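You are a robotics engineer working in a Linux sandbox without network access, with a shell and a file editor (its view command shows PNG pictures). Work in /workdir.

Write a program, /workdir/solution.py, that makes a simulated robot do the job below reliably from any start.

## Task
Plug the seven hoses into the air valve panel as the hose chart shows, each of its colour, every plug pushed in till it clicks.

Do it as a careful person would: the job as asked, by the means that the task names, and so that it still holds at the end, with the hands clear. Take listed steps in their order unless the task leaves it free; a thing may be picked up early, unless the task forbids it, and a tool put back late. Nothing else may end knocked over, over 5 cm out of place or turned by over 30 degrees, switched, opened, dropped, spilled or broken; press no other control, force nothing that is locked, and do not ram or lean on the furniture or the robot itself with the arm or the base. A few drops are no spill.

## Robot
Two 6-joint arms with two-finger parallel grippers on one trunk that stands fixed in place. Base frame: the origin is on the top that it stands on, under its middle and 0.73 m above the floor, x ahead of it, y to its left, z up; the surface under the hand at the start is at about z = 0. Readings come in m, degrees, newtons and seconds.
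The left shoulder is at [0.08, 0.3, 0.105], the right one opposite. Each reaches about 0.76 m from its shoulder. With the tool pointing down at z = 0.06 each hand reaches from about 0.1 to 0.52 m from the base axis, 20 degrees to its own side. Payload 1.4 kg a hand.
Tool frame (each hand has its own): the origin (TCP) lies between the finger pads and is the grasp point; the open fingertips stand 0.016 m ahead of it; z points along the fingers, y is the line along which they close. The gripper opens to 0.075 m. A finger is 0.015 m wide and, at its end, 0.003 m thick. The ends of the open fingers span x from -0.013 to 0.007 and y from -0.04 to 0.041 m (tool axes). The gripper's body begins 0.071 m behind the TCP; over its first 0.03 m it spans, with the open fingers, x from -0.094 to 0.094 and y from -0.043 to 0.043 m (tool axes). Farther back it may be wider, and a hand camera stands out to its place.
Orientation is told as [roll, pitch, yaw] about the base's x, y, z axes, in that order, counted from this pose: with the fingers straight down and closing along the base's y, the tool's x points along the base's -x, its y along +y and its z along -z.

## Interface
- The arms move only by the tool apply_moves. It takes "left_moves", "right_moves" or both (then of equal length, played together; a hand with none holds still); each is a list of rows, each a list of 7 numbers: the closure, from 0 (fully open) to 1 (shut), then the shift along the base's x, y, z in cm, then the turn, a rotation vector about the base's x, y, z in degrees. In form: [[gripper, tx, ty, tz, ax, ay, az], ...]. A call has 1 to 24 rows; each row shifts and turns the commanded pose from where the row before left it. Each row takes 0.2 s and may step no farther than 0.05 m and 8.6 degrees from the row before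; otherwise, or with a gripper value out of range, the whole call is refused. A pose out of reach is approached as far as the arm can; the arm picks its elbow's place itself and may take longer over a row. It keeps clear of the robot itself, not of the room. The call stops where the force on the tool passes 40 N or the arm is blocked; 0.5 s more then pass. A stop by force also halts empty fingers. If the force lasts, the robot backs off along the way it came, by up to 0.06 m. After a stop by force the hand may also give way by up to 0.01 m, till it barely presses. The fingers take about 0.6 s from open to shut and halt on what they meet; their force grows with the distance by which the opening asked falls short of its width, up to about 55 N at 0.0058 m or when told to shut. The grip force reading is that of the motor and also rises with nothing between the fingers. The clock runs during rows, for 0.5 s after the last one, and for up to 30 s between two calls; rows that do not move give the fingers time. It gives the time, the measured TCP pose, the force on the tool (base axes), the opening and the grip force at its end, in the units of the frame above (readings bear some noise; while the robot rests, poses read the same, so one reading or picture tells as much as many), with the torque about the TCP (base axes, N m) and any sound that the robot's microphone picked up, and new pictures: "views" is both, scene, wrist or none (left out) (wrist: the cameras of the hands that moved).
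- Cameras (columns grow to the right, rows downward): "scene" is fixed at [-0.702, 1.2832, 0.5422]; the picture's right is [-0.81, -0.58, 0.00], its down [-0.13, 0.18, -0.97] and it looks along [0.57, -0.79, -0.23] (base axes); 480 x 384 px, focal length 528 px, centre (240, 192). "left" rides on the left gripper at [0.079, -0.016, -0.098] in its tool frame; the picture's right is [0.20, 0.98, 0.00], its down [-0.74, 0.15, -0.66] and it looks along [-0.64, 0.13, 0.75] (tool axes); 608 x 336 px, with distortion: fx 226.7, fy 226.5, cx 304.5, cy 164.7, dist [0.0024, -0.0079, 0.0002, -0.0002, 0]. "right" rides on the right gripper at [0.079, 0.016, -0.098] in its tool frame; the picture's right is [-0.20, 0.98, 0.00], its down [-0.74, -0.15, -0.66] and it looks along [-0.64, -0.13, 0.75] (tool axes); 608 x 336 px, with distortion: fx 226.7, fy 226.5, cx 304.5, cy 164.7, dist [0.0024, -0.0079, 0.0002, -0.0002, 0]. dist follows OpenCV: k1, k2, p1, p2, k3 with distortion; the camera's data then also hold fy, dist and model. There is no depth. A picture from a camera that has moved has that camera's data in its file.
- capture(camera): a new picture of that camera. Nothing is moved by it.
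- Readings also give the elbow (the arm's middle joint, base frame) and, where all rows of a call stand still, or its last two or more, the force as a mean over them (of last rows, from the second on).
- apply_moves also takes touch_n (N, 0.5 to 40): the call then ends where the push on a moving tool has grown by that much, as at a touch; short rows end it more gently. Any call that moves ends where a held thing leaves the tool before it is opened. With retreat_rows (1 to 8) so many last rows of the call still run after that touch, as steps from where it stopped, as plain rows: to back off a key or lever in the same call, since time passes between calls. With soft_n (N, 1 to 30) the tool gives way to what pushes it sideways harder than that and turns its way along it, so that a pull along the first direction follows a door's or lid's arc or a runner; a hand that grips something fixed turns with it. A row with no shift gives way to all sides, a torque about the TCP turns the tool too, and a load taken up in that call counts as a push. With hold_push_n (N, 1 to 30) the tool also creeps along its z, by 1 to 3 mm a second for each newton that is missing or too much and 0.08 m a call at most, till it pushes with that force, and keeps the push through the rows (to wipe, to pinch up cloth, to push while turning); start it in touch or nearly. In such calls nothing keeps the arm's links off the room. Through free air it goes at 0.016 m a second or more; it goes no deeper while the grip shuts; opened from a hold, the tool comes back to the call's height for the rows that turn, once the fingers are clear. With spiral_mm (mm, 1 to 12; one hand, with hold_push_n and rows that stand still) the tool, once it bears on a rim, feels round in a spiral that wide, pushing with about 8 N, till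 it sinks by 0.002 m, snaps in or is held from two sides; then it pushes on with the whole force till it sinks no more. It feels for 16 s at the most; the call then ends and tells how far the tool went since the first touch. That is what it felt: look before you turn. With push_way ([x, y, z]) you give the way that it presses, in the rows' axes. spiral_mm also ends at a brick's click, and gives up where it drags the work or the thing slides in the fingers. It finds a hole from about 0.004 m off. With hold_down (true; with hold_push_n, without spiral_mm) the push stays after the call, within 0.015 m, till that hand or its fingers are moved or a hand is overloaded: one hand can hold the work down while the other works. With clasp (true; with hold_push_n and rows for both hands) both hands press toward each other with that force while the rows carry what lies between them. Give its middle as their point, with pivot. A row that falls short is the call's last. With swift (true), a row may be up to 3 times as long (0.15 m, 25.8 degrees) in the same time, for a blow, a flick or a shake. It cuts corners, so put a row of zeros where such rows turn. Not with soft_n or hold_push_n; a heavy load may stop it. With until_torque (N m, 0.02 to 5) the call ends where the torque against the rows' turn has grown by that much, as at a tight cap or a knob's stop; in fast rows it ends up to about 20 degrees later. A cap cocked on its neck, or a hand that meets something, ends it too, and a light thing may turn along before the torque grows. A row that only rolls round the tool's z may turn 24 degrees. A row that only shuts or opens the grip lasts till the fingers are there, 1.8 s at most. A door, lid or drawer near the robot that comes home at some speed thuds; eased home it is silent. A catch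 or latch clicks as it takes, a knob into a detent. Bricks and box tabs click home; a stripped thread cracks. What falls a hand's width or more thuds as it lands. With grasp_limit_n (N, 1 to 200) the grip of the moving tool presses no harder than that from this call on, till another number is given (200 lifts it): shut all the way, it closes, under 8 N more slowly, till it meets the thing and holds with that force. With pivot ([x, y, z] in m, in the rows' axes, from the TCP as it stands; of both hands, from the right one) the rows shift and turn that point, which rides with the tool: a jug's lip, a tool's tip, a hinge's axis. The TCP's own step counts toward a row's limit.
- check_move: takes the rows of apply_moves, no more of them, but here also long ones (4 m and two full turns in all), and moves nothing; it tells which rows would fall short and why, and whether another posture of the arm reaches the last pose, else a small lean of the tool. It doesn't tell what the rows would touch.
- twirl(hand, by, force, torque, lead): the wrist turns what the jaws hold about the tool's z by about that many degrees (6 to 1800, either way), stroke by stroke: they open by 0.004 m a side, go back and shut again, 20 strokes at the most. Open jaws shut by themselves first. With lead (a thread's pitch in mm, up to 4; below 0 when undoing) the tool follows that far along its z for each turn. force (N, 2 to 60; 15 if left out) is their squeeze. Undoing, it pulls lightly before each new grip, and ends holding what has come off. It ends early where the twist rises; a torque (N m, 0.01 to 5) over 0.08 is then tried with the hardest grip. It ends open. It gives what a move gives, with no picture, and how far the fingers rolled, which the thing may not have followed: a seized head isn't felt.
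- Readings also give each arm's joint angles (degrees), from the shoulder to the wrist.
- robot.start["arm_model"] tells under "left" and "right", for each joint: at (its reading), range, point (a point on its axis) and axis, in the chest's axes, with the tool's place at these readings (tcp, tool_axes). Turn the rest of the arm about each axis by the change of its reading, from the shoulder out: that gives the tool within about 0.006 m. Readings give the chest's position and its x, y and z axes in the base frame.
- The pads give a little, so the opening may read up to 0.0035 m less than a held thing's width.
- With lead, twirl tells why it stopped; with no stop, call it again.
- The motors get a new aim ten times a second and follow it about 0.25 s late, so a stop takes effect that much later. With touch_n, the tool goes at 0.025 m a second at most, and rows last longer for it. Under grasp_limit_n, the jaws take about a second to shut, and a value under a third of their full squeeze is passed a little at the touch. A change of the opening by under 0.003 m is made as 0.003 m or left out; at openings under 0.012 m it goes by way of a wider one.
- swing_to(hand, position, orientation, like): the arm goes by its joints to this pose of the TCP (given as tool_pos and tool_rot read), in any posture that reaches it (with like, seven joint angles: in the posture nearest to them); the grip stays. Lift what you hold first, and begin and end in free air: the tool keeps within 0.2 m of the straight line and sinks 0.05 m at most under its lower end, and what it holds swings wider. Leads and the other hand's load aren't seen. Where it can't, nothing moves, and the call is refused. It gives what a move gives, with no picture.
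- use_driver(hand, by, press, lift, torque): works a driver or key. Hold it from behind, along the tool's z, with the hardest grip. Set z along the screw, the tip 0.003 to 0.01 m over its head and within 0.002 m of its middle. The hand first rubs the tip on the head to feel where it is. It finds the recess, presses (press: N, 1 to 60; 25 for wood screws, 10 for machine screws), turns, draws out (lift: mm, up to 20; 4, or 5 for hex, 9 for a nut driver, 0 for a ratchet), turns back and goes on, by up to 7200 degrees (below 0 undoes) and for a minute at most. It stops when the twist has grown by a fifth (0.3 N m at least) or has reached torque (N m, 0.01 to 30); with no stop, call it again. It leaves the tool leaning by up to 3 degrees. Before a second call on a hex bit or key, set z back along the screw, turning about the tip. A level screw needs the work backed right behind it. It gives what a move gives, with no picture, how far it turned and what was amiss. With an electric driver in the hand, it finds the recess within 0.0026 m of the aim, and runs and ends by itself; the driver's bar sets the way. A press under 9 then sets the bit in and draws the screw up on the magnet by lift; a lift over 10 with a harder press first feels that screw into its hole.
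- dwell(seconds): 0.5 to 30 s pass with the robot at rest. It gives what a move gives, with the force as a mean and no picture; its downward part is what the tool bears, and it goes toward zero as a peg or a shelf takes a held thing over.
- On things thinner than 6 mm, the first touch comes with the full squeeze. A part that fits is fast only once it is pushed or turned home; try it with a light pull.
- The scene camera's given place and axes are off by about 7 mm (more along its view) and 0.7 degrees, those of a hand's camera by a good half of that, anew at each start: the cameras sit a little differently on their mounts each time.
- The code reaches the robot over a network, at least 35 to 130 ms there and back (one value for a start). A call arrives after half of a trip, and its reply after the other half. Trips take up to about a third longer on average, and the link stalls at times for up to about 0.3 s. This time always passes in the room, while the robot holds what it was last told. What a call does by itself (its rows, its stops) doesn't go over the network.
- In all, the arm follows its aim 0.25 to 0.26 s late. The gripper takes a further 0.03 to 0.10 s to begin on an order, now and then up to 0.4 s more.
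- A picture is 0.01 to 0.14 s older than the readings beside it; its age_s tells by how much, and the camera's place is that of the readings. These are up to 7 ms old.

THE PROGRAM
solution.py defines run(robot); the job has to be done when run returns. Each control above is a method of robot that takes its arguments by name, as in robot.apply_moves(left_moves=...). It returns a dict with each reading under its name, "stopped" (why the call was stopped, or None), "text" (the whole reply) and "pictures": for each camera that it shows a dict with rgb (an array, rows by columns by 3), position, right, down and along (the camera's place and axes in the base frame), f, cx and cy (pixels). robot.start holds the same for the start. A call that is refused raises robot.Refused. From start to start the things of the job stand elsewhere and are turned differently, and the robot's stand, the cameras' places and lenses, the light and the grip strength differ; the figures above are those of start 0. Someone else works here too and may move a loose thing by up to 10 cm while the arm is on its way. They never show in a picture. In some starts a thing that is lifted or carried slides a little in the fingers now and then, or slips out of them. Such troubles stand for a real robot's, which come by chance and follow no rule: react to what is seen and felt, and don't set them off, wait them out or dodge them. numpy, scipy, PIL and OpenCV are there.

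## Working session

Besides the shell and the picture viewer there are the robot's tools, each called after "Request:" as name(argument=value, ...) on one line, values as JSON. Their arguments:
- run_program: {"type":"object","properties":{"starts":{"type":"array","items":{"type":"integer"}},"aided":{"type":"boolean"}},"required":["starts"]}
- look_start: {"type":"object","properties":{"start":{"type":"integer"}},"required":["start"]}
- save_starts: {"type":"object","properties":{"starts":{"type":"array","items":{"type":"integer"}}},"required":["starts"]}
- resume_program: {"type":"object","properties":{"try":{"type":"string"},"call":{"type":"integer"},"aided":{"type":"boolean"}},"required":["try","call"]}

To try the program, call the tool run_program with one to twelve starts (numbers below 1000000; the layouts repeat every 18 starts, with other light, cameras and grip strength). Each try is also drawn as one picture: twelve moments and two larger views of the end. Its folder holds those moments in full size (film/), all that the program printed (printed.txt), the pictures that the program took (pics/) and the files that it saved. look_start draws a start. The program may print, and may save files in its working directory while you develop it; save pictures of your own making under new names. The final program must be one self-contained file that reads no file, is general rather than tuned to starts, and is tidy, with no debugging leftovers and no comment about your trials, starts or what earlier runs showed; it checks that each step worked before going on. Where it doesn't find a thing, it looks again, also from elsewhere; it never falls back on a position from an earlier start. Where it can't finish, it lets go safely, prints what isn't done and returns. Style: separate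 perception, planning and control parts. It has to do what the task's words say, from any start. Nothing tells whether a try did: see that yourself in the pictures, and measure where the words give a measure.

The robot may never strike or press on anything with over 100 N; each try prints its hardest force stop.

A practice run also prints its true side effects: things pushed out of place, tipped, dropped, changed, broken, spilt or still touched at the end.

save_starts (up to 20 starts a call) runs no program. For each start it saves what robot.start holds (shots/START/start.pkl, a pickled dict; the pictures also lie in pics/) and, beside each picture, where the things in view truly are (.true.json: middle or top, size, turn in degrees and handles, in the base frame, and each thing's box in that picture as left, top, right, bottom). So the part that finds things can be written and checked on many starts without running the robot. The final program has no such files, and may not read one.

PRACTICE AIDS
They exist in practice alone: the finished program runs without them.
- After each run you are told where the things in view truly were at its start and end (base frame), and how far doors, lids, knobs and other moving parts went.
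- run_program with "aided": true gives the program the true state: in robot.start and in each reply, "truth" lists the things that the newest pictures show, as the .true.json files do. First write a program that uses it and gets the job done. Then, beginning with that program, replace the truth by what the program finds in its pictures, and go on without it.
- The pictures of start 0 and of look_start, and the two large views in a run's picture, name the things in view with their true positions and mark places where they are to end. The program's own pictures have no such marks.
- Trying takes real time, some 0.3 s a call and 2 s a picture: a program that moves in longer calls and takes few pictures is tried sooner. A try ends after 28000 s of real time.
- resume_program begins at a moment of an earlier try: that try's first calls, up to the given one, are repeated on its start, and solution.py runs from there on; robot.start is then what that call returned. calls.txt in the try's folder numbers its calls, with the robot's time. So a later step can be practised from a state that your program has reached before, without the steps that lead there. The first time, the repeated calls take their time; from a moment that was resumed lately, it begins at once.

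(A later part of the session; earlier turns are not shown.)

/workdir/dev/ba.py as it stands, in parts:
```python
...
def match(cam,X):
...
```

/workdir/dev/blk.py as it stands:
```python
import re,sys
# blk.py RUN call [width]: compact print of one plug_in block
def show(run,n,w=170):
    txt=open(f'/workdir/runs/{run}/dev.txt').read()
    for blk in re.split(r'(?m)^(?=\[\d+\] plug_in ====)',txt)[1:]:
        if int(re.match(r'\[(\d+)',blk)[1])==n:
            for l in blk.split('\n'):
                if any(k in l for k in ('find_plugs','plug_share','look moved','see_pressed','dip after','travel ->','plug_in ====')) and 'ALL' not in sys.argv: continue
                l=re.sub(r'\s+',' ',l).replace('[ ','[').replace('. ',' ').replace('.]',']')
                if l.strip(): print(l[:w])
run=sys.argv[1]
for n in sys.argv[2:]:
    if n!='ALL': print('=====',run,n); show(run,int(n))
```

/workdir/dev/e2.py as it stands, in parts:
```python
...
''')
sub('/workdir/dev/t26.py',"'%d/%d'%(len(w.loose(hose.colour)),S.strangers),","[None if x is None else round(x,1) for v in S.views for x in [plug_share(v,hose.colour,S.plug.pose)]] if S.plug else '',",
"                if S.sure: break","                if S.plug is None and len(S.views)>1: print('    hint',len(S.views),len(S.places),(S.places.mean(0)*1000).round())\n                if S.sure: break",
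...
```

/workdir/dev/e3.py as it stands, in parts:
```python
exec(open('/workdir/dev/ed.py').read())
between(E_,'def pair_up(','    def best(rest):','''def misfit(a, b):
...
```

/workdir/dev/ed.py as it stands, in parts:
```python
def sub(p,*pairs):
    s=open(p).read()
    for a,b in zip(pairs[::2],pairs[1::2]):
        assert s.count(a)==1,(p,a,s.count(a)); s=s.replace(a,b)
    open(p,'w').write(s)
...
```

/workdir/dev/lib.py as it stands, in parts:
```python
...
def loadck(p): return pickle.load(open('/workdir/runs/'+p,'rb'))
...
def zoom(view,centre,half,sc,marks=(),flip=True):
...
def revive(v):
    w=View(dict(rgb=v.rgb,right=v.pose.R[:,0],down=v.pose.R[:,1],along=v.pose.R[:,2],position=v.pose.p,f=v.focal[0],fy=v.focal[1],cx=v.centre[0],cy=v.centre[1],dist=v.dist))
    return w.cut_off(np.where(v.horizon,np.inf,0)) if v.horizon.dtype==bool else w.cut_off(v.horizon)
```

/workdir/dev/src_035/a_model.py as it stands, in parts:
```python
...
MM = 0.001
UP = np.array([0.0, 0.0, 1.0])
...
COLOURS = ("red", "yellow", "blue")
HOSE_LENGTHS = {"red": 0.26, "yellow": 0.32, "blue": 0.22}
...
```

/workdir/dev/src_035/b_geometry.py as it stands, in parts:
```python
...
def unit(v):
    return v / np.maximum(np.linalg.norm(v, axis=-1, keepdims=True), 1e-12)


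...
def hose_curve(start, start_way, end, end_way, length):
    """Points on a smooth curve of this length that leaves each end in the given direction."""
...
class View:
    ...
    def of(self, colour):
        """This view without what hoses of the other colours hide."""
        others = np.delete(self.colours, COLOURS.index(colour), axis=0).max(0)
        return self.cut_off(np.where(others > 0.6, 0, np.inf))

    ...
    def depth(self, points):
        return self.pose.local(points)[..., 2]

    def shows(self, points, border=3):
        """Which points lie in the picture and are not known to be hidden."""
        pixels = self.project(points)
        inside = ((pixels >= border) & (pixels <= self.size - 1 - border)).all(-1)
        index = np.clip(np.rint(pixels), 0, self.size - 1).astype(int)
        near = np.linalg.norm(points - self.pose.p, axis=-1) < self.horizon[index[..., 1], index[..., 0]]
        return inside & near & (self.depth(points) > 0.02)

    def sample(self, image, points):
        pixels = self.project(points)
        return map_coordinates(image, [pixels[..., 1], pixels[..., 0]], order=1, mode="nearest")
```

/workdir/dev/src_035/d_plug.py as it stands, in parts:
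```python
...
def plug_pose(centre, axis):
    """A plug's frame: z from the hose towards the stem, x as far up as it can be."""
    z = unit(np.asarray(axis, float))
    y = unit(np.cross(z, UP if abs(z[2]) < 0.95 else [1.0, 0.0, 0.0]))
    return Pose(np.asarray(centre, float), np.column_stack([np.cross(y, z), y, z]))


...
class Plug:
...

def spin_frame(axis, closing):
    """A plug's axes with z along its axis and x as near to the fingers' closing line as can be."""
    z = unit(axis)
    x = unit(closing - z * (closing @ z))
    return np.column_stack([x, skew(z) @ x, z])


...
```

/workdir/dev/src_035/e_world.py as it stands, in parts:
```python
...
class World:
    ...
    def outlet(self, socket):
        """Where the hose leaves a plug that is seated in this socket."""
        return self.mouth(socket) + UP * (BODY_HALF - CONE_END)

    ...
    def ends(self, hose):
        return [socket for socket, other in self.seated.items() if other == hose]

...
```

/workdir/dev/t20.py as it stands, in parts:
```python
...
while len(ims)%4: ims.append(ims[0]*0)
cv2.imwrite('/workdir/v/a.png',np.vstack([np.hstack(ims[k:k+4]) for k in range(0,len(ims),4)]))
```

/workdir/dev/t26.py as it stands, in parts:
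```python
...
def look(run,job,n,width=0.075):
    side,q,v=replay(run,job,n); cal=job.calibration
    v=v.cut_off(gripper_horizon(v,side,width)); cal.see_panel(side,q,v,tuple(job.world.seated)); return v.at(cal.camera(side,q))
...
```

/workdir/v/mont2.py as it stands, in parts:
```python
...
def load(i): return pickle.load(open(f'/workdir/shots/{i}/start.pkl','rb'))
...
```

```bash
cd /workdir; (python3 dev/blk.py 035_start19 421; python3 dev/blk.py 035_start27 782 804; python3 dev/blk.py 035_start31 663 689;  python3 dev/blk.py 035_start29 1256 2351 2385; python3 dev/blk.py 035_start33 836 1128) | grep -vE 'press|gauge|STOP|put_down|> ' | cut -c1-135;  (python3 dev/blk.py 035_start19 421; python3 dev/blk.py 035_start27 782 804; python3 dev/blk.py 035_start31 663 689;  python3 dev/blk.py 035_start29 1256 2351 2385; python3 dev/blk.py 035_start33 836 1128) | grep -E '=====|find_again|take ->|measure' | sed -E 's/find_again -> //; s/sc [0-9.]+ drop//' | cut -c1-135
```

```text
===== 035_start19 421
[425] take left blue [243 51 26] ax[0.6 -0.5 -10 ] sc 0.94 | p[-0.4 0 15.4] phi 100 along -5.0 | tool [240 52 41] h -171 lean 14 o 30
[428] TROUBLE take the blue plug is no longer where it was
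===== 035_start27 782
[792] take right blue [247 28 34] ax[0.8 2.8 -9.6] sc 0.90 | p[-0.4 0 15.4] phi 100 along -5.0 | tool [245 26 49] h 104 lean 10 o 30
[802] TROUBLE take the fingers did not close on the plug's body
===== 035_start27 804
[813] take left blue [241 2 26] ax[0.9 0.2 -10 ] sc 0.77 | p[-0.4 0 15.4] phi 100 along -5.0 | tool [238 2 41] h -172 lean 15 o 30
[821] insert 9 [343 -30 66] h -165 lean 10 land None
[823] UNCLEAR p[0 -0.1 13.7] phi 98 along -3.2
[823] brush [-0.8 0.6 0 ]
[834] UNCLEAR p[0 -0.1 13.6] phi 100 along -3.1
===== 035_start31 663
[673] take left blue [260 136 33] ax[0.6 -3.3 -9.4] sc 0.72 | p[-0.4 0 15.4] phi 100 along -5.0 | tool [259 139 48] h -84 lean 10 o 30
[687] TROUBLE take the fingers did not close on the plug's body
===== 035_start31 689
[695] take left blue [250 175 34] ax[1.1 -0.8 -9.9] sc 0.83 | p[-0.4 0 15.4] phi 100 along -5.0 | tool [248 174 49] h -98 lean 9 o 30
[706] insert 9 [342 218 66] h -135 lean 11 land None
[708] UNCLEAR p[0.5 0 11.5] phi 107 along -1.0
[712] UNCLEAR p[0.5 0 11.5] phi 107 along -1.0
===== 035_start29 1256
[1260] take right blue [232 -124 26] ax[0.5 0.5 -10 ] sc 0.96 | p[-0.4 0 15.4] phi 100 along -5.0 | tool [229 -124 41] h 162 lean 12 o 
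[1268] stand_up [-105 -60] sense 1 slope 70 end 90
[1277] insert 9 [346 -82 72] h 142 lean 2 land None
[1285] UNCLEAR p[3.5 0.7 13.6] phi 81 along -3.5
[1288] UNCLEAR p[0.8 0.5 13.4] phi 76 along -2.8
[1293] UNCLEAR p[5.9 0.2 14.3] phi 103 along -2.5
[1330] UNCLEAR p[7.1 0.3 9.4] phi 103 along 2.5
[1330] stand_up [-105 -60] sense 1 slope 70 end 80
[1332] UNCLEAR p[7.1 0.3 9.4] phi 103 along 2.5
[1338] insert 9 [346 -81 72] h 149 lean 1 land None
[1341] UNCLEAR none
[1341] TROUBLE measure_held the plug does not sit well in the fingers
===== 035_start29 2351
[2360] take left blue [242 -24 26] ax[0.7 -2.7 -9.6] sc 0.72 | p[-0.4 0 15.4] phi 100 along -5.0 | tool [239 -20 40] h -177 lean 21 o 3
[2368] TROUBLE take the fingers did not close on the plug's body
===== 035_start29 2385
[2390] take left blue [242 -18 26] ax[0.4 -1.5 -9.9] sc 0.90 | p[-0.4 0 15.4] phi 100 along -5.0 | tool [239 -16 41] h -171 lean 14 o 3
[2400] TROUBLE take the blue plug has moved
===== 035_start33 836
[845] take left blue [251 44 34] ax[0.8 -1.3 -9.9] sc 0.82 | p[-0.4 0 15.4] phi 100 along -5.0 | tool [249 44 49] h -95 lean 6 o 30
[853] stand_up [-105 108] sense 1 slope 70 end 80
[856] UNCLEAR p[-0.6 0.6 17.5] phi 100 along -7.1
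[862] insert 4 [330 205 70] h 74 lean 4 land None
[869] UNCLEAR p[1.6 -0.1 15.6] phi 94 along -5.0
[877] UNCLEAR p[2.8 -0.9 17.5] phi 86 along -7.1
[885] UNCLEAR p[2.1 0.2 15.2] phi 94 along -4.6
[895] UNCLEAR p[2.9 -0.8 17.3] phi 83 along -7.1
[904] UNCLEAR p[2.4 -0.1 15.1] phi 92 along -4.6
[916] UNCLEAR p[4.1 -0.9 18.5] phi 77 along -8.6
[941] TROUBLE insert the plug did not go into socket 4
===== 035_start33 1128
[1134] take right blue [286 -123 26] ax[-0.4 -0.3 -10 ] sc 0.93 | p[-3.3 0 20.8] phi 110 along -11.0 | tool [283 -121 47] h 160 lean 19
[1140] stand_up [-74 -162] sense 1 slope 55 end 80
[1142] UNCLEAR p[-5.4 0 23.6] phi 107 along -14.2
[1148] UNCLEAR p[4.7 -0.5 26.9] phi 76 along -16.9
[1148] insert 3 [284 26 74] h 135 lean 10 land None
[1150] UNCLEAR p[8 0.7 18.5] phi 47 along -11.0
[1150] stand_up [20 -162] sense -1 slope 25 end 90
[1160] UNCLEAR p[-5.7 0.7 19.5] phi 124 along -10.9
[1160] stand_up [-105 -108] sense 1 slope 55 end 80
[1169] insert 3 [283 25 72] h 90 lean 10 land None
[1187] inspect 
[1195] END sim 1904 real 5757 pics 235
===== 035_start19 421
[428] False blue [243 51 26] ax[0.6 -0.5 -10 ]  0.0 err [14.5 0.1 -45.3] | truth d[-6 -47 -3] tilt 34 (est 5) (1.7s)
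===== 035_start27 782
[795] True blue [240 16 33] ax[1.2 2.2 -9.7]  0.0 err [-0.9 -8.4 -42 ] | truth d[-0 3 -7] tilt 12 (est 14) 
[797] True blue [239 11 32] ax[1.5 3.5 -9.2]  0.0 err [-3.3 -5.6 -5.2] | truth d[-0 4 -7] tilt 21 (est 23) (2.4s)
[799] True blue [237 9 31] ax[2.4 6.9 -6.8]  0.0 err [-2.1 -7 0.9] | truth d[1 1 -8] tilt 29 (est 47) (1.7s)
[801] False blue [237 9 31] ax[2.4 6.9 -6.8]  0.0 err [-0 1.5 -2.6] | truth d[0 -9 -11] tilt 43 (est 47) (1.5s)
===== 035_start27 804
[816] True blue [241 2 26] ax[1.2 0.1 -9.9]  0.0 err [8.5 -2.5 -39 ] | truth d[1 -0 -0] tilt 6 (est 7) 
[819] True blue [241 2 26] ax[1.2 0.2 -9.9]  0.0 err [-0.3 0.1 0.7] | truth d[1 -0 0] tilt 6 (est 7) 
[821] take -> p[-0.4 -0 14.5] phi 100 along -4.1 w 11.9 (28.9s)
[823] measure_held -> p[-0.1 -0.1 14.1] phi 100 along -3.6 w 11.7 | truth d[-0 0 0] tilt 2 (est 2) 
[827] measure_held -> p[0.3 -0.6 13.7] phi 100 along -3.2 w 11.7 | truth d[1 0 0] tilt 2 (est 2) 
[834] measure_held -> p[0 -0.1 13.6] phi 100 along -3.1 w 11.7 | truth d[-0 1 -0] tilt 0 (est 1) 
[876] measure_held -> p[0.1 0.3 13.7] phi 99 along -3.2 w 11.7 | truth d[-0 -0 -0] tilt 2 (est 2) 
[880] measure_held -> p[0.2 0.5 13.6] phi 100 along -3.1 w 11.7 | truth d[-1 1 -0] tilt 1 (est 3) 
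===== 035_start31 663
[675] True blue [257 144 34] ax[1.6 -4.4 -8.9]  0.0 err [-3.4 4.1 -44.1] | truth d[2 -4 -4] tilt 39 (est 28) (2.0s)
[678] True blue [252 147 34] ax[3.1 -5.6 -7.7]  1.1 err [-6.1 2.1 -3.5] | truth d[3 -6 -4] tilt 41 (est 40) 
[682] True blue [248 154 32] ax[3.3 -6.2 -7.1]  1.2 err [-2.7 6.9 -3.9] | truth d[6 -8 -5] tilt 49 (est 45) 
[686] True blue [248 157 31] ax[2.6 -6 -7.5]  1.2 err [2.1 2 -4.8] | truth d[5 -6 -4] tilt 52 (est 41) (1.5s)
===== 035_start31 689
[697] True blue [251 175 34] ax[1 -1.7 -9.8]  0.0 err [3.9 5.4 -42.4] | truth d[1 -0 -0] tilt 7 (est 11) 
[700] True blue [249 179 34] ax[1.5 -1.1 -9.8]  1.4 err [-1.3 2.9 -0.3] | truth d[1 -0 0] tilt 15 (est 11) (1.7s)
[704] True blue [249 179 34] ax[1.4 -1.3 -9.8]  1.6 err [1.2 0.3 0.4] | truth d[2 -1 0] tilt 15 (est 11) 
[706] take -> p[0 0 14.5] phi 101 along -4.0 w 11.6 (45.2s)
[708] measure_held -> p[0.5 0 11.5] phi 107 along -1.0 w 11.6 | truth d[0 -1 -3] tilt 4 (est 7) 
[712] measure_held -> p[0.5 0 11.5] phi 107 along -1.0 w 11.6 | truth d[0 -1 -3] tilt 5 (est 7) 
===== 035_start29 1256
[1263] True blue [229 -122 26] ax[-1.9 2.6 -9.5]  0.0 err [8.3 1.9 -42.3] | truth d[1 -1 -0] tilt 5 (est 19) (1.8s)
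[1266] True blue [226 -122 24] ax[-3.8 3.7 -8.5]  0.0 err [0.6 -0.8 -2.4] | truth d[6 -3 2] tilt 11 (est 32) (1.9s)
[1268] take -> p[-2.8 -0 16.8] phi 114 along -7.1 w 12.1 (47.3s)
[1271] measure_held -> p[-3.6 0 18.6] phi 114 along -9.1 w 12.1 | truth d[-11 1 5] tilt 4 (est 20) 
[1277] measure_held -> p[0.8 -0.8 20.2] phi 88 along -9.7 w 12.1 | truth d[-6 2 6] tilt 2 (est 3) 
[1280] measure_held -> p[0.5 -0.1 20.1] phi 90 along -9.6 w 11.8 | truth d[1 -2 6] tilt 5 (est 5) 
[1285] measure_held -> p[4.6 0.6 13.6] phi 90 along -3.0 w 11.8 | truth d[-2 1 -0] tilt 7 (est 5) 
[1288] measure_held -> p[4.6 0.6 13.6] phi 90 along -3.0 w 11.8 | truth d[-2 2 -0] tilt 2 (est 0) 
[1293] measure_held -> p[5.9 0.2 14.3] phi 103 along -2.5 w 11.8 | truth d[-3 1 1] tilt 4 (est 14) 
[1330] measure_held -> p[7.1 0.3 9.4] phi 103 along 2.5 w 11.8 | truth d[-3 2 -5] tilt 11 (est 0) 
[1332] measure_held -> p[7.1 0.3 9.4] phi 103 along 2.5 w 11.8 | truth d[0 2 -4] tilt 9 (est 20) 
[1338] measure_held -> p[0.5 -0.9 19.9] phi 90 along -9.4 w 11.8 | truth d[-7 2 5] tilt 11 (est 10) 
[1341] TROUBLE measure_held the plug does not sit well in the fingers
===== 035_start29 2351
[2363] True blue [241 -27 26] ax[0.6 -1.5 -9.9]  0.0 err [3.5 -16.9 -38.3] | truth d[-1 2 0] tilt 11 (est 9) (1.6s)
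[2367] False blue [241 -27 26] ax[0.6 -1.5 -9.9]  0.0 err [0.3 -2.8 2.8] | truth d[-17 -33 -15] tilt 83 (est 9) (1.6s)
===== 035_start29 2385
[2393] True blue [237 -20 26] ax[-1 -4.3 -9 ]  0.0 err [5.5 -3.3 -43.1] | truth d[4 5 -0] tilt 8 (est 26) 
[2397] True blue [252 -25 28] ax[-3.7 -5.6 -7.4]  0.0 err [19.3 -2.6 -1.6] | truth d[-2 9 -3] tilt 23 (est 42) (1.5s)
[2400] True blue [253 -10 28] ax[-5.7 -4.8 -6.6]  0.9 err [5.3 14.3 -3.1] | truth d[-6 -12 5] tilt 56 (est 48) (1.9s)
===== 035_start33 836
[848] True blue [250 43 34] ax[0.6 -1.2 -9.9]  0.0 err [1.7 1.3 -45.5] | truth d[0 2 0] tilt 9 (est 8) (1.9s)
[851] True blue [249 46 34] ax[0.5 -1 -9.9]  2.0 err [-0.1 1.4 -0.9] | truth d[1 1 0] tilt 11 (est 7) (1.6s)
[853] take -> p[-0 -0 15.2] phi 99 along -4.7 w 12.2 (35.1s)
[856] measure_held -> p[-0.4 0.1 15.7] phi 99 along -5.3 w 12.2 | truth d[-1 1 -0] tilt 23 (est 20) 
[862] measure_held -> p[-0 0.7 18.5] phi 94 along -8.0 w 11.6 | truth d[-1 1 2] tilt 14 (est 14) 
[864] measure_held -> p[0.1 0.5 18.4] phi 93 along -7.9 w 11.6 | truth d[1 -0 3] tilt 1 (est 2) 
[869] measure_held -> p[1.6 -0.1 15.6] phi 94 along -5.0 w 11.6 | truth d[1 1 0] tilt 5 (est 5) 
[877] measure_held -> p[1.6 -0.1 15.6] phi 94 along -5.0 w 11.6 | truth d[2 1 0] tilt 1 (est 0) 
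[882] measure_held -> p[1.8 0.1 15.6] phi 94 along -5.0 w 11.6 | truth d[2 1 0] tilt 1 (est 1) 
[885] measure_held -> p[2.1 0.2 15.2] phi 94 along -4.6 w 11.6 | truth d[1 1 -0] tilt 2 (est 1) 
[895] measure_held -> p[2.1 0.2 15.2] phi 94 along -4.6 w 11.6 | truth d[1 1 0] tilt 1 (est 0) 
[900] measure_held -> p[1.8 0.4 14.9] phi 95 along -4.2 w 11.6 | truth d[2 0 -0] tilt 1 (est 2) 
[904] measure_held -> p[2.4 -0.1 15.1] phi 92 along -4.6 w 11.6 | truth d[2 0 0] tilt 3 (est 3) 
[916] measure_held -> p[2.4 -0.1 15.1] phi 92 along -4.6 w 11.6 | truth d[1 2 0] tilt 3 (est 0) 
[921] measure_held -> p[2.2 0.6 14.7] phi 94 along -4.0 w 11.6 | truth d[2 1 -0] tilt 2 (est 3) 
[925] measure_held -> p[1.8 0.7 14.9] phi 93 along -4.3 w 11.6 | truth d[2 1 0] tilt 5 (est 2) 
[936] measure_held -> p[2.2 1.4 15.2] phi 92 along -4.6 w 11.6 | truth d[3 1 0] tilt 3 (est 4) 
[941] measure_held -> p[1.9 0.8 14.9] phi 94 along -4.2 w 11.6 | truth d[2 0 -0] tilt 2 (est 3) 
===== 035_start33 1128
[1136] True blue [286 -123 26] ax[-0.8 0.3 -10 ]  0.0 err [11.7 -5.4 -39.9] | truth d[-1 0 0] tilt 3 (est 5) (1.6s)
[1138] True blue [286 -123 26] ax[-0.3 -0.4 -10 ]  0.0 err [-1.8 1.5 -3.6] | truth d[-1 1 0] tilt 3 (est 3) (1.6s)
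[1140] take -> p[-5.4 0 23.6] phi 107 along -14.2 w 12.5 (32.4s)
[1142] measure_held -> p[-5.4 0 23.6] phi 107 along -14.2 w 12.5 | truth d[-1 -0 -0] tilt 35 (est 34) 
[1148] measure_held -> p[2.5 0.3 21.8] phi 80 along -11.5 w 12.5 | truth d[-1 -5 1] tilt 32 (est 3) 
[1150] measure_held -> p[8 0.7 18.5] phi 47 along -11.0 w 12.5 | truth d[-2 3 -2] tilt 35 (est 33) 
[1154] measure_held -> p[7.3 0.7 17.8] phi 47 along -10.0 w 12.5 | truth d[-1 -0 -2] tilt 67 (est 65) 
[1160] measure_held -> p[-5.7 0.7 19.5] phi 124 along -10.9 w 11.6 | truth d[-2 1 -2] tilt 25 (est 31) 
[1163] measure_held -> p[-5.7 0.7 19.5] phi 124 along -10.9 w 11.6 | truth d[-1 1 -2] tilt 28 (est 34) 
[1169] measure_held -> p[2.3 0.2 20.3] phi 80 along -9.9 w 11.6 | truth d[1 1 -2] tilt 1 (est 1) 
[1171] measure_held -> p[2.2 0.4 20.9] phi 81 along -10.5 w 11.6 | truth d[0 3 -2] tilt 1 (est 2) 
[1174] measure_held -> p[2.1 -0.1 21.3] phi 81 along -10.9 w 11.6 | truth d[-2 3 -0] tilt 1 (est 1) 
```

```bash
cd /workdir; cat dev/lib.py; cat dev/t26.py; ls runs/035_start19 | head -20; ls runs/035_start19/pics | head -5
```

```text
import pickle,glob,sys,time,json
exec(''.join(open(f).read() for f in sorted(glob.glob('/workdir/src/[a-z]_*.py'))))
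np.set_printoptions(suppress=True,precision=2,linewidth=170)
def rq(r,h): return np.delete(np.array(r[h+'_joint angles']),2)
def rpose(r,h): return Pose(np.array(r[h+'_tool_pos']),Rotation.from_euler('xyz',r[h+'_tool_rot'],degrees=True).as_matrix()@np.diag([-1.,1,-1]))
import types
_m=types.ModuleType('<run_path>'); _m.__dict__.update(globals()); sys.modules['<run_path>']=_m
def loadck(p): return pickle.load(open('/workdir/runs/'+p,'rb'))
def calls(run): return {c[0]:c for c in pickle.load(open(f'/workdir/runs/{run}/calls.pkl','rb'))}
def zoom(view,centre,half,sc,marks=(),flip=True):
    "crop around a 3D point; marks = list of (points3d, bgr)"
    c=np.rint(view.project(centre)).astype(int); hw,hh=(half,half) if np.isscalar(half) else half
    M=np.array([[sc,0,-(c[0]-hw)*sc+(sc-1)/2],[0,sc,-(c[1]-hh)*sc+(sc-1)/2]],float)
    im=cv2.warpAffine(np.ascontiguousarray(view.rgb[...,::-1]),M,(int(2*hw*sc),int(2*hh*sc)),flags=cv2.INTER_CUBIC)
    for pts,col in marks:
        for p in view.project(np.atleast_2d(pts)):
            q=M@np.r_[p,1]; cv2.circle(im,(int(round(q[0])),int(round(q[1]))),1,col,-1)
    return im[::-1,::-1].copy() if flip else im
def plugpts(view,P):
    pts=plug_outline(view,P)[0]
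    ring=np.array([heading(a) for a in np.arange(12)*np.pi/6])*STEM_RADIUS+UP*STEM_END
    return P.apply(np.vstack([pts,ring]))
def held_at(p,phi):
    a=np.array([math.cos(phi),0,math.sin(phi)]); y=np.array([0,1.,0]); return Pose(np.array(p,float),np.column_stack([np.cross(y,a),y,a]))
def survey(s):
    st,o=pickle.load(open(glob.glob(f'/workdir/runs/0[12][019]_start{s}/survey.pkl')[0],'rb'))
    kin={h:Kinematics(h,st['arm_model'][h],st['chest position']) for h in SIDES}
    mounts={h:read_pose(st,h).inverse()@View(st['pictures'][h]).pose for h in SIDES}
    cal=Calibration(kin,mounts)
    for h in SIDES: assert cal.see_fingers(h,View(st['pictures'][h]),0.075)
    V=[];T={}
    for h,q,w,pic,tr in o:
        v=View(pic); v=v.cut_off(gripper_horizon(v.at(cal.mount(h)),h,w)); V.append((h,q,v))
        for t in tr: T[(t['name'],tuple(np.round(t['centre'],2)))]=t
    return st,cal,V,list(T.values())
def calibrated(s):
    st,cal,V,T=survey(s); cal.state,cal.covariance,cal.last_q=pickle.load(open('/workdir/dev/cals.pkl','rb'))[s]
    W=[]
    for h,q,v in V:
        cal.arm_moved(h,q); cal.see_panel(h,q,v,()); W.append(v.at(cal.camera(h,q)))
    return st,cal,W,T
def loadall(f):
    out=[]
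    with open(f,'rb') as h:
        while True:
            try: out.append(pickle.load(h))
            except EOFError: return out
def revive(v):
    w=View(dict(rgb=v.rgb,right=v.pose.R[:,0],down=v.pose.R[:,1],along=v.pose.R[:,2],position=v.pose.p,f=v.focal[0],fy=v.focal[1],cx=v.centre[0],cy=v.centre[1],dist=v.dist))
    return w.cut_off(np.where(v.horizon,np.inf,0)) if v.horizon.dtype==bool else w.cut_off(v.horizon)
exec(open('/workdir/dev/lib.py').read())
import re,os
def replay(run,job,n):
    k=sorted(int(f[1:5]) for f in os.listdir(f'/workdir/runs/{run}') if re.match(r'p\d+_',f)).index(n)
    f=sorted(glob.glob(f'/workdir/runs/{run}/pics/*.json'),key=lambda f:int(f.split('/')[-1].split('_')[0]))[3+k]; side=f.split('_')[-1][:-5]
    pic=json.load(open(f)); pic['rgb']=cv2.imread(f[:-4]+'png')[...,::-1]
    v=View(pic); cal=job.calibration; q=cal.kinematics[side].inverse(v.pose@cal.mounts[side].inverse())
    cal.arm_moved(side,q); v=v.at(cal.mount(side)); return side,q,v
def look(run,job,n,width=0.075):
    side,q,v=replay(run,job,n); cal=job.calibration
    v=v.cut_off(gripper_horizon(v,side,width)); cal.see_panel(side,q,v,tuple(job.world.seated)); return v.at(cal.camera(side,q))
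def ps(p): return 'none' if p is None else '%s ax%s %.2f'%((p.pose.p*1000).round().astype(int),(p.axis*10).round().astype(int),p.score)
if __name__=='__main__':
  for run in sys.argv[1:]:
    L=open(f'/workdir/runs/{run}/dev.txt').read().split('\n'); pics=sorted(int(f[1:5]) for f in os.listdir(f'/workdir/runs/{run}') if re.match(r'p\d+_',f))
    for l in L:
        g=re.match(r"\[(\d+)\] plug_in ==== \((Hose\(.*\)\)), (\w+),",l)
        if g: n0=int(g[1]); hose=eval(g[2])
        g=re.match(r"\[(\d+)\] +scan -> (.*)",l)
        if g:
            job=loadck(f'{run}/ck_{n0}.pkl'); w=job.world
            if not w.ends(hose): continue
            anchor=w.ends(hose)[0]; t=time.time()
            S=PlugSearch(w,hose.colour,w.mouth(anchor),HOSE_LENGTHS[hose.colour]-0.05,job.lost_at,anchor); N=[n for n in pics if n0<n<=int(g[1])]
            for n in N:
                S.add(job.take_in(look(run,job,n)))
                if S.plug is None and len(S.views)>1: print('    hint',len(S.views),len(S.places),(S.places.mean(0)*1000).round())
                if S.sure: break
            if S.sure and len(S.views)==len(N) and np.linalg.norm(S.plug.pose.p*1000-np.array(re.search(r'\[([^]]*)\]',g[2])[1].split(),float))<8: continue
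            ties=[int(joined(v,hose.colour,w.seat(anchor).p,S.plug.pose.p)) for v in S.views] if S.plug else ''
            print(run[-2:],n0,hose.colour[0],'%d/%d'%(len(S.views),len(N)),'sure' if S.sure else 'UNSURE',ps(S.plug),''.join(map(str,ties)),[None if x is None else round(x,1) for v in S.views for x in [plug_share(v,hose.colour,S.plug.pose)]] if S.plug else '','| old',re.sub(r'\s+',' ',re.sub(r'ax\[.*sc|tilt.*|\w+ (?=\[)','',g[2]))[:48],'%.0fs'%(time.time()-t))
calls.txt
ck_104.pkl
ck_12.pkl
ck_136.pkl
ck_187.pkl
ck_227.pkl
ck_263.pkl
ck_311.pkl
ck_348.pkl
ck_388.pkl
ck_421.pkl
ck_430.pkl
ck_47.pkl
ck_477.pkl
ck_514.pkl
ck_545.pkl
ck_582.pkl
ck_617.pkl
ck_648.pkl
ck_685.pkl
000_left.json
000_left.png
000_right.json
000_right.png
000_scene.json
```

```bash
cd /workdir; cat dev/st2.py | head -30; python3 - <<'E'
import re,glob,collections
T=collections.defaultdict(list)
for d in sorted(glob.glob('runs/03[0-5]_start*/dev.txt')):
    txt=open(d).read()
    for blk in re.split(r'(?m)^(?=\[\d+\]  insert \d)',txt)[1:]:
        blk=re.split(r'plug_in ====|stand_up',blk)[0]
        m=re.search(r'measure_held -> p\[[^]]*\] phi (\d+)',blk)
        if not m or 'gauge' not in blk and 'dip after' not in blk: continue
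        ok='insert -> True' in blk; fail='TROUBLE' in blk
        nd=blk.count('dip after'); 
        T[int(m[1])//10*10].append((ok,fail,nd,blk.count('press ->')))
for k in sorted(T):
    R=T[k]; print(k,len(R),'ok',sum(r[0] for r in R),'fail',sum(r[1] for r in R),'dips',sorted(r[2] for r in R)[len(R)//2],sum(r[2] for r in R)/len(R))
E
```

```text
import re,sys
for run in sys.argv[1:]:
    L=[l for l in open(f'/workdir/runs/{run}/dev.txt').read().split('\n') if 'look moved' not in l and 'travel ->' not in l and 'changed by as' not in l and 'tool chan' not in l]; print(run)
    out=None
    for i,l in enumerate(L):
        g=re.search(r'insert (\d+) \[',l)
        if g:
            if out: print(out)
            out=' %s s%s:'%(l.split()[0],g[1])
        if out is None: continue
        g=re.search(r'dip after (\d+) nudges from \[([^]]*)\] to \[([^]]*)\] tilt.*F \[([^]]*)\]',l)
        if g:
            z=float(g[3].split()[2]); F=float(g[4].split()[2])
            out+=' %s%.1f'%('G' if 'see_pressed' in L[i+1] else '',z)+('(%.0f)'%F if 'see_pressed' in L[i+1] else '')
        g=re.search(r'press -> \(([^,]*), ([^)]*)\) tip \[([^]]*)\].*F \[([^]]*)\]',l)
        if g: out+=' P%s:%.1f(%.0f)'%(g[2],float(g[3].split()[2]),float(g[4].split()[2]))
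        if 'snap' in l: out+=' SNAP'
        if 'STOP' in l: out+=' STOP'
        if 'UNCLEAR' in l: out+=' u'
        if 'TROUBLE' in l: out+=' !!'
    print(out)
40 4 ok 2 fail 2 dips 6 5.5
50 8 ok 5 fail 2 dips 11 15.125
60 52 ok 45 fail 6 dips 4 6.4423076923076925
70 92 ok 85 fail 6 dips 3 4.260869565217392
80 81 ok 73 fail 4 dips 3 4.271604938271605
90 35 ok 29 fail 2 dips 3 4.628571428571429
100 14 ok 10 fail 4 dips 7 19.357142857142858
```

```bash
cd /workdir; cat > dev/t27.py <<'E'
# overlay of the hose model on the scan views: t27.py RUN:call ...
__name__='x'; exec(open('/workdir/dev/t26.py').read())
def scan_of(run,n0):
    L=open(f'/workdir/runs/{run}/dev.txt').read().split('\n'); pics=sorted(int(f[1:5]) for f in os.listdir(f'/workdir/runs/{run}') if re.match(r'p\d+_',f))
    hose=[eval(g[1]) for l in L for g in [re.match(r"\[%d\] plug_in ==== \((Hose\(.*\)\)), (\w+),"%n0,l)] if g][0]
    g=[g for l in L for g in [re.match(r"\[(\d+)\] +scan -> \w+ \[([^]]*)\] ax\[([^]]*)\]",l)] if g and int(g[1])>n0][0]
    job=loadck(f'{run}/ck_{n0}.pkl'); w=job.world; anchor=w.ends(hose)[0]
    V=[look(run,job,n) for n in pics if n0<n<=int(g[1])]
    plug=Plug(hose.colour,plug_pose(np.array(g[2].split(),float)*MM,np.array(g[3].split(),float)))
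    return job,anchor,plug,V
if len(sys.argv)>1 and sys.argv[0].endswith('t27.py'):
    tiles=[]
    for a in sys.argv[1:]:
        run,n0=a.split(':'); job,anchor,plug,V=scan_of('035_start'+run,int(n0)); w=job.world
        c=hose_curve(w.outlet(anchor),UP,plug.rear,-plug.axis,HOSE_LENGTHS[plug.colour])
        for v in V[:2]:
            im=zoom(v,c[[0,12,24]].mean(0),(130,130),1.15,[(c,(0,255,0)),(c[::2]+0.0003,(0,255,0))]); cv2.putText(im,a,(2,12),0,0.45,(255,255,255),1); tiles.append(im)
    while len(tiles)%4: tiles.append(tiles[0]*0)
    cv2.imwrite('/workdir/v/a.png',np.vstack([np.hstack(tiles[k:k+4]) for k in range(0,len(tiles),4)]))
E
python3 dev/t27.py 19:421 27:782 23:487 22:468 31:770 33:1128
```

```text
(no output)
```

View /workdir/v/a.png

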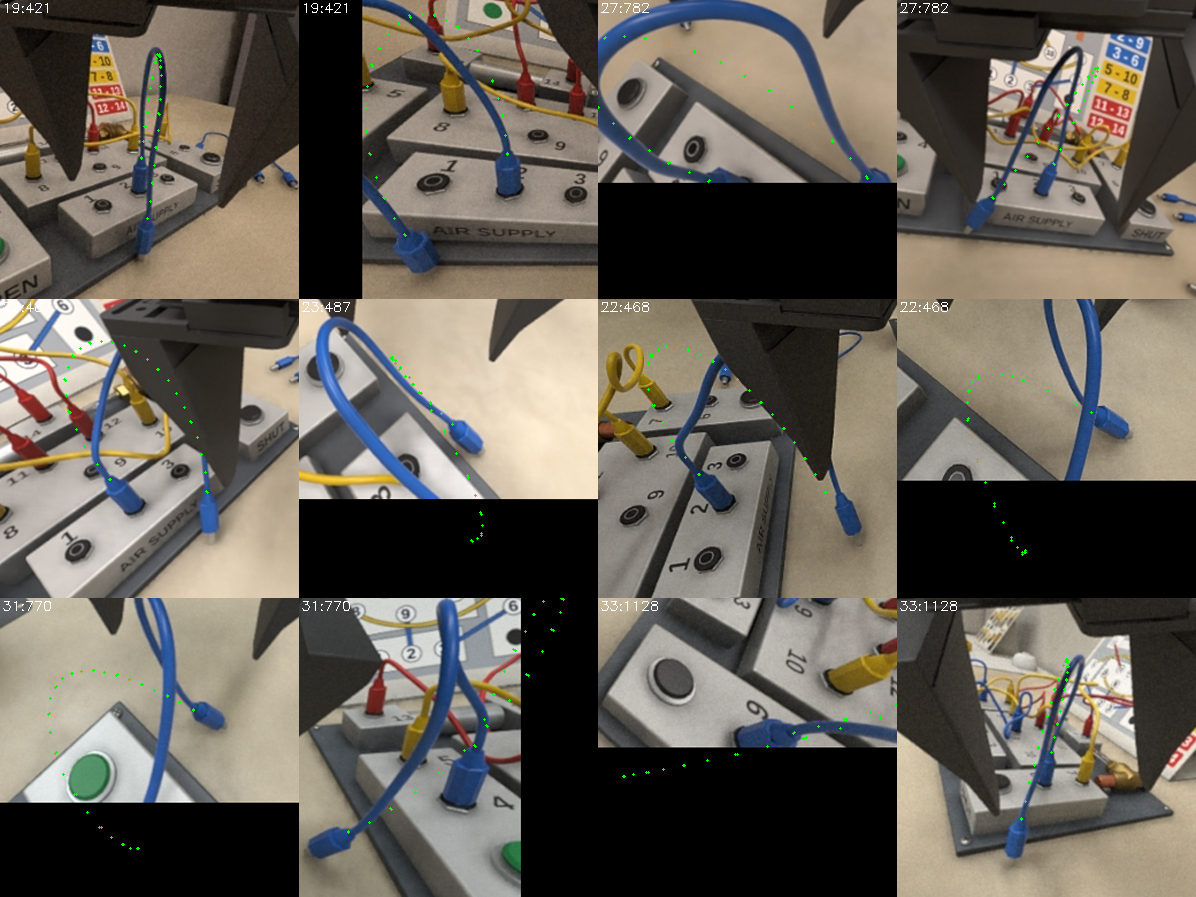

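```bash
cd /workdir; cat dev/ed.py; cat > /tmp/e1.py <<'E'
exec(open('/workdir/dev/ed.py').read())
sub(Dd,'''def spin_frame(axis, closing):''','''def trace_hose(views, colour, guess):
    """The curve with the ends and the length of the guess that runs along the hose in all views."""
    t = np.linspace(0, 1, len(guess))[:, None]
    bumps = t ** np.array([2, 3, 4]) * (1 - t) ** np.array([4, 3, 2]) * (45, 64, 45)
    views, random = [view.of(colour) for view in views], np.random.default_rng(0)
    maps = [cv2.distanceTransform((view.colours[COLOURS.index(colour)] < 0.45).astype(np.uint8), cv2.DIST_L2, 3)
            for view in views]

    def length(curves):
        return np.linalg.norm(np.diff(curves, axis=-2), axis=-1).sum(-1)

    offsets = random.normal(0, 0.02, (3000, 3, 3))
    for _ in range(14):
        curves = guess + bumps @ offsets
        ways = unit(np.diff(curves, axis=1))
        costs = (((length(curves) - length(guess)) / 0.02) ** 2 + 0.25 * (np.diff(ways, axis=1) ** 2).sum((1, 2))
                 + 100 * np.maximum(0, -curves[..., 2]).mean(1))
        for view, gaps in zip(views, maps):
            gaps = view.sample(gaps, curves) * view.depth(curves) / view.focal[0]
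            costs += 6 * np.where(view.shows(curves), gaps / (gaps + 0.006), 0.2).mean(1)
        best = offsets[np.argsort(costs)[:40]]
        mates = best[random.integers(len(best), size=(3, 500))]
        offsets = np.vstack([best, mates[0] + 0.5 * (mates[1] - mates[2]) + random.normal(0, 0.001, mates[0].shape)])
    return guess + bumps @ offsets[0]


def spin_frame(axis, closing):''')
E
python3 /tmp/e1.py; sed -i 's|^        for v in V\[:2\]:|        t=time.time(); c0=c; c=trace_hose(V,plug.colour,c); print(a,len(V),"%.1fs"%(time.time()-t),"len %.0f"%(1000*np.linalg.norm(np.diff(c,axis=0),axis=1).sum()),"apex %.0f"%(1000*c[:,2].max()),"moved %.0f"%(1000*np.linalg.norm(c-c0,axis=1).max()))\n        for v in V[-2:]:|' dev/t27.py; python3 dev/t27.py 19:421 27:782 23:487 22:468 31:770 33:1128
```

```text
def sub(p,*pairs):
    s=open(p).read()
    for a,b in zip(pairs[::2],pairs[1::2]):
        assert s.count(a)==1,(p,a,s.count(a)); s=s.replace(a,b)
    open(p,'w').write(s)
def between(p,a,b,new):
    s=open(p).read(); i=s.index(a); j=s.index(b,i) if b else len(s); open(p,'w').write(s[:i]+new+s[j:])
A,B,C,Dd,E_,F,G,H,I=['/workdir/src/'+n+'.py' for n in 'a_model b_geometry c_track d_plug e_world f_plan g_arm h_hand i_job'.split()]
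19:421 2 0.1s len 223 apex 161 moved 31
27:782 4 0.2s len 235 apex 166 moved 24
23:487 2 0.1s len 227 apex 140 moved 48
22:468 4 0.2s len 224 apex 138 moved 35
31:770 2 0.1s len 223 apex 143 moved 38
33:1128 3 0.1s len 217 apex 150 moved 43
```

View /workdir/v/a.png

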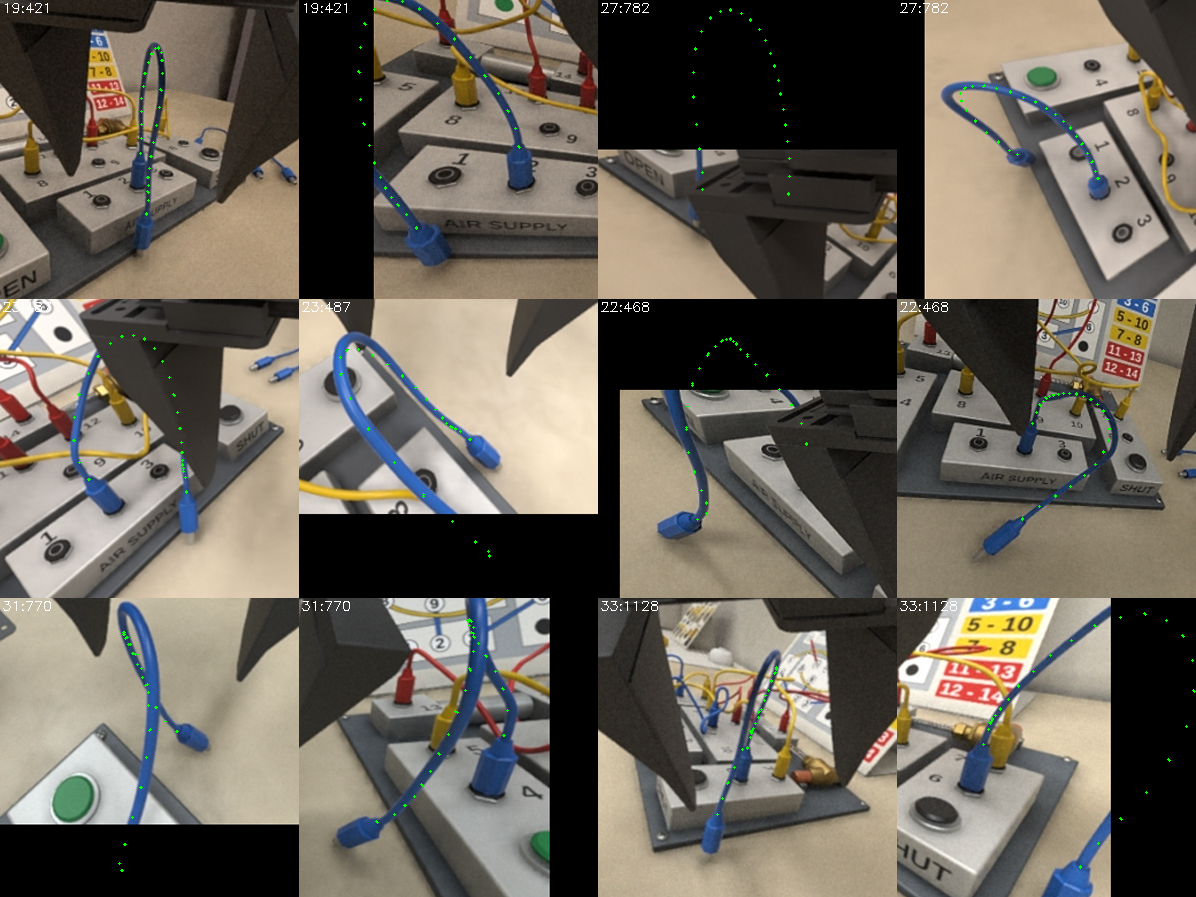

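```bash
cd /workdir; cat > dev/t28.py <<'E'
# collects scans (job, anchor, plug, views) into /tmp/scans/
exec(open('/workdir/dev/t27.py').read())
os.makedirs('/workdir/dev/scans',exist_ok=True)
for run in sys.argv[1:]:
    txt=open(f'/workdir/runs/{run}/dev.txt').read(); B=re.split(r'(?m)^(?=\[\d+\] plug_in ====)',txt)[1:]
    for prev,blk in zip(B,B[1:]):
        n0=int(re.match(r'\[(\d+)',blk)[1])
        if 'insert -> True' in prev and re.search(r'scan -> \w+ \[',blk):
            try: job,anchor,plug,V=scan_of(run,n0)
            except IndexError: continue
            for v in V: v.grey=v.colours=None; v.horizon=v.horizon>0
            pickle.dump((job,anchor,plug,V),open('/workdir/dev/scans/%s_%s_%d.pkl'%(plug.colour,run.split('start')[1],n0),'wb'))
E
sed -i 's/^import types$/import types/' dev/lib.py
(python3 dev/t28.py 035_start19 035_start21 035_start22 035_start23 033_start36 033_start38 2>&1 | tail -3 &  python3 dev/t28.py 035_start27 035_start29 035_start31 035_start33 033_start46 033_start52 2>&1 | tail -3; wait); ls dev/scans | wc -l
cat > dev/t29.py <<'E'
exec(open('/workdir/dev/lib.py').read().replace("exec(''.join(open(f).read() for f in","exec(''.join(open(f).read().replace('length(guess)) / 0.02','length(guess)) / 0.06').replace('range(14)','range(30)') for f in"))
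import collections
R=collections.defaultdict(list)
for f in sorted(glob.glob('/workdir/dev/scans/*.pkl')):
    job,anchor,plug,V=pickle.load(open(f,'rb')); V=[revive(v) for v in V]; w=job.world
    if len(V)<3 and plug.colour=='blue': continue
    c=trace_hose(V,plug.colour,hose_curve(w.outlet(anchor),UP,plug.rear,-plug.axis,HOSE_LENGTHS[plug.colour]+0.01))
    R[plug.colour].append(int(1000*np.linalg.norm(np.diff(c,axis=0),axis=1).sum()))
for k in R: print(k,sorted(R[k]))
E
python3 dev/t29.py
```

```text
    pickle.dump((job,anchor,plug,V),open('/workdir/dev/scans/%s_%s_%d.pkl'%(plug.colour,run.split('start')[1],n0),'wb'))
    ~~~~~~~~~~~^^^^^^^^^^^^^^^^^^^^^^^^^^^^^^^^^^^^^^^^^^^^^^^^^^^^^^^^^^^^^^^^^^^^^^^^^^^^^^^^^^^^^^^^^^^^^^^^^^^^^^^^^
_pickle.PicklingError: Can't pickle <class 'x.Job'>: import of module 'x' failed
    pickle.dump((job,anchor,plug,V),open('/workdir/dev/scans/%s_%s_%d.pkl'%(plug.colour,run.split('start')[1],n0),'wb'))
    ~~~~~~~~~~~^^^^^^^^^^^^^^^^^^^^^^^^^^^^^^^^^^^^^^^^^^^^^^^^^^^^^^^^^^^^^^^^^^^^^^^^^^^^^^^^^^^^^^^^^^^^^^^^^^^^^^^^^
_pickle.PicklingError: Can't pickle <class 'x.Job'>: import of module 'x' failed
2Traceback (most recent call last):
  File "/workdir/dev/t29.py", line 5, in <module>
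    job,anchor,plug,V=pickle.load(open(f,'rb')); V=[revive(v) for v in V]; w=job.world
                      ~~~~~~~~~~~^^^^^^^^^^^^^^
EOFError: Ran out of input
```

```bash
cd /workdir; rm dev/scans/*; sed -i "s/^__name__='x'; /__name__='<run_path>'; /" dev/t27.py
(python3 dev/t28.py 035_start19 035_start21 035_start22 035_start23 033_start36 033_start38 2>&1 | tail -3 &  python3 dev/t28.py 035_start27 035_start29 035_start31 035_start33 033_start46 033_start52 2>&1 | tail -3; wait); ls dev/scans | wc -l; python3 dev/t29.py
```

```text
130
blue [203, 205, 205, 205, 207, 207, 208, 215, 216, 218, 220, 221, 224, 224, 225, 226, 227, 228, 228, 228, 228, 229, 229, 231, 231, 232, 233, 233, 233, 234, 234, 236, 236, 236, 236, 237, 238, 238, 238, 239, 265]
red [246, 251, 260, 261, 262, 263, 263, 265, 265, 266, 266, 266, 267, 269, 270, 270, 270, 271, 272, 272, 273, 273, 273, 274, 274, 275, 279, 280, 282, 284, 288, 291]
yellow [320, 320, 322, 322, 323, 324, 326, 327, 327, 329, 329, 329, 329, 329, 331, 331, 332, 332, 334, 334, 335, 335, 335, 338, 342, 342, 344, 345, 352]
```

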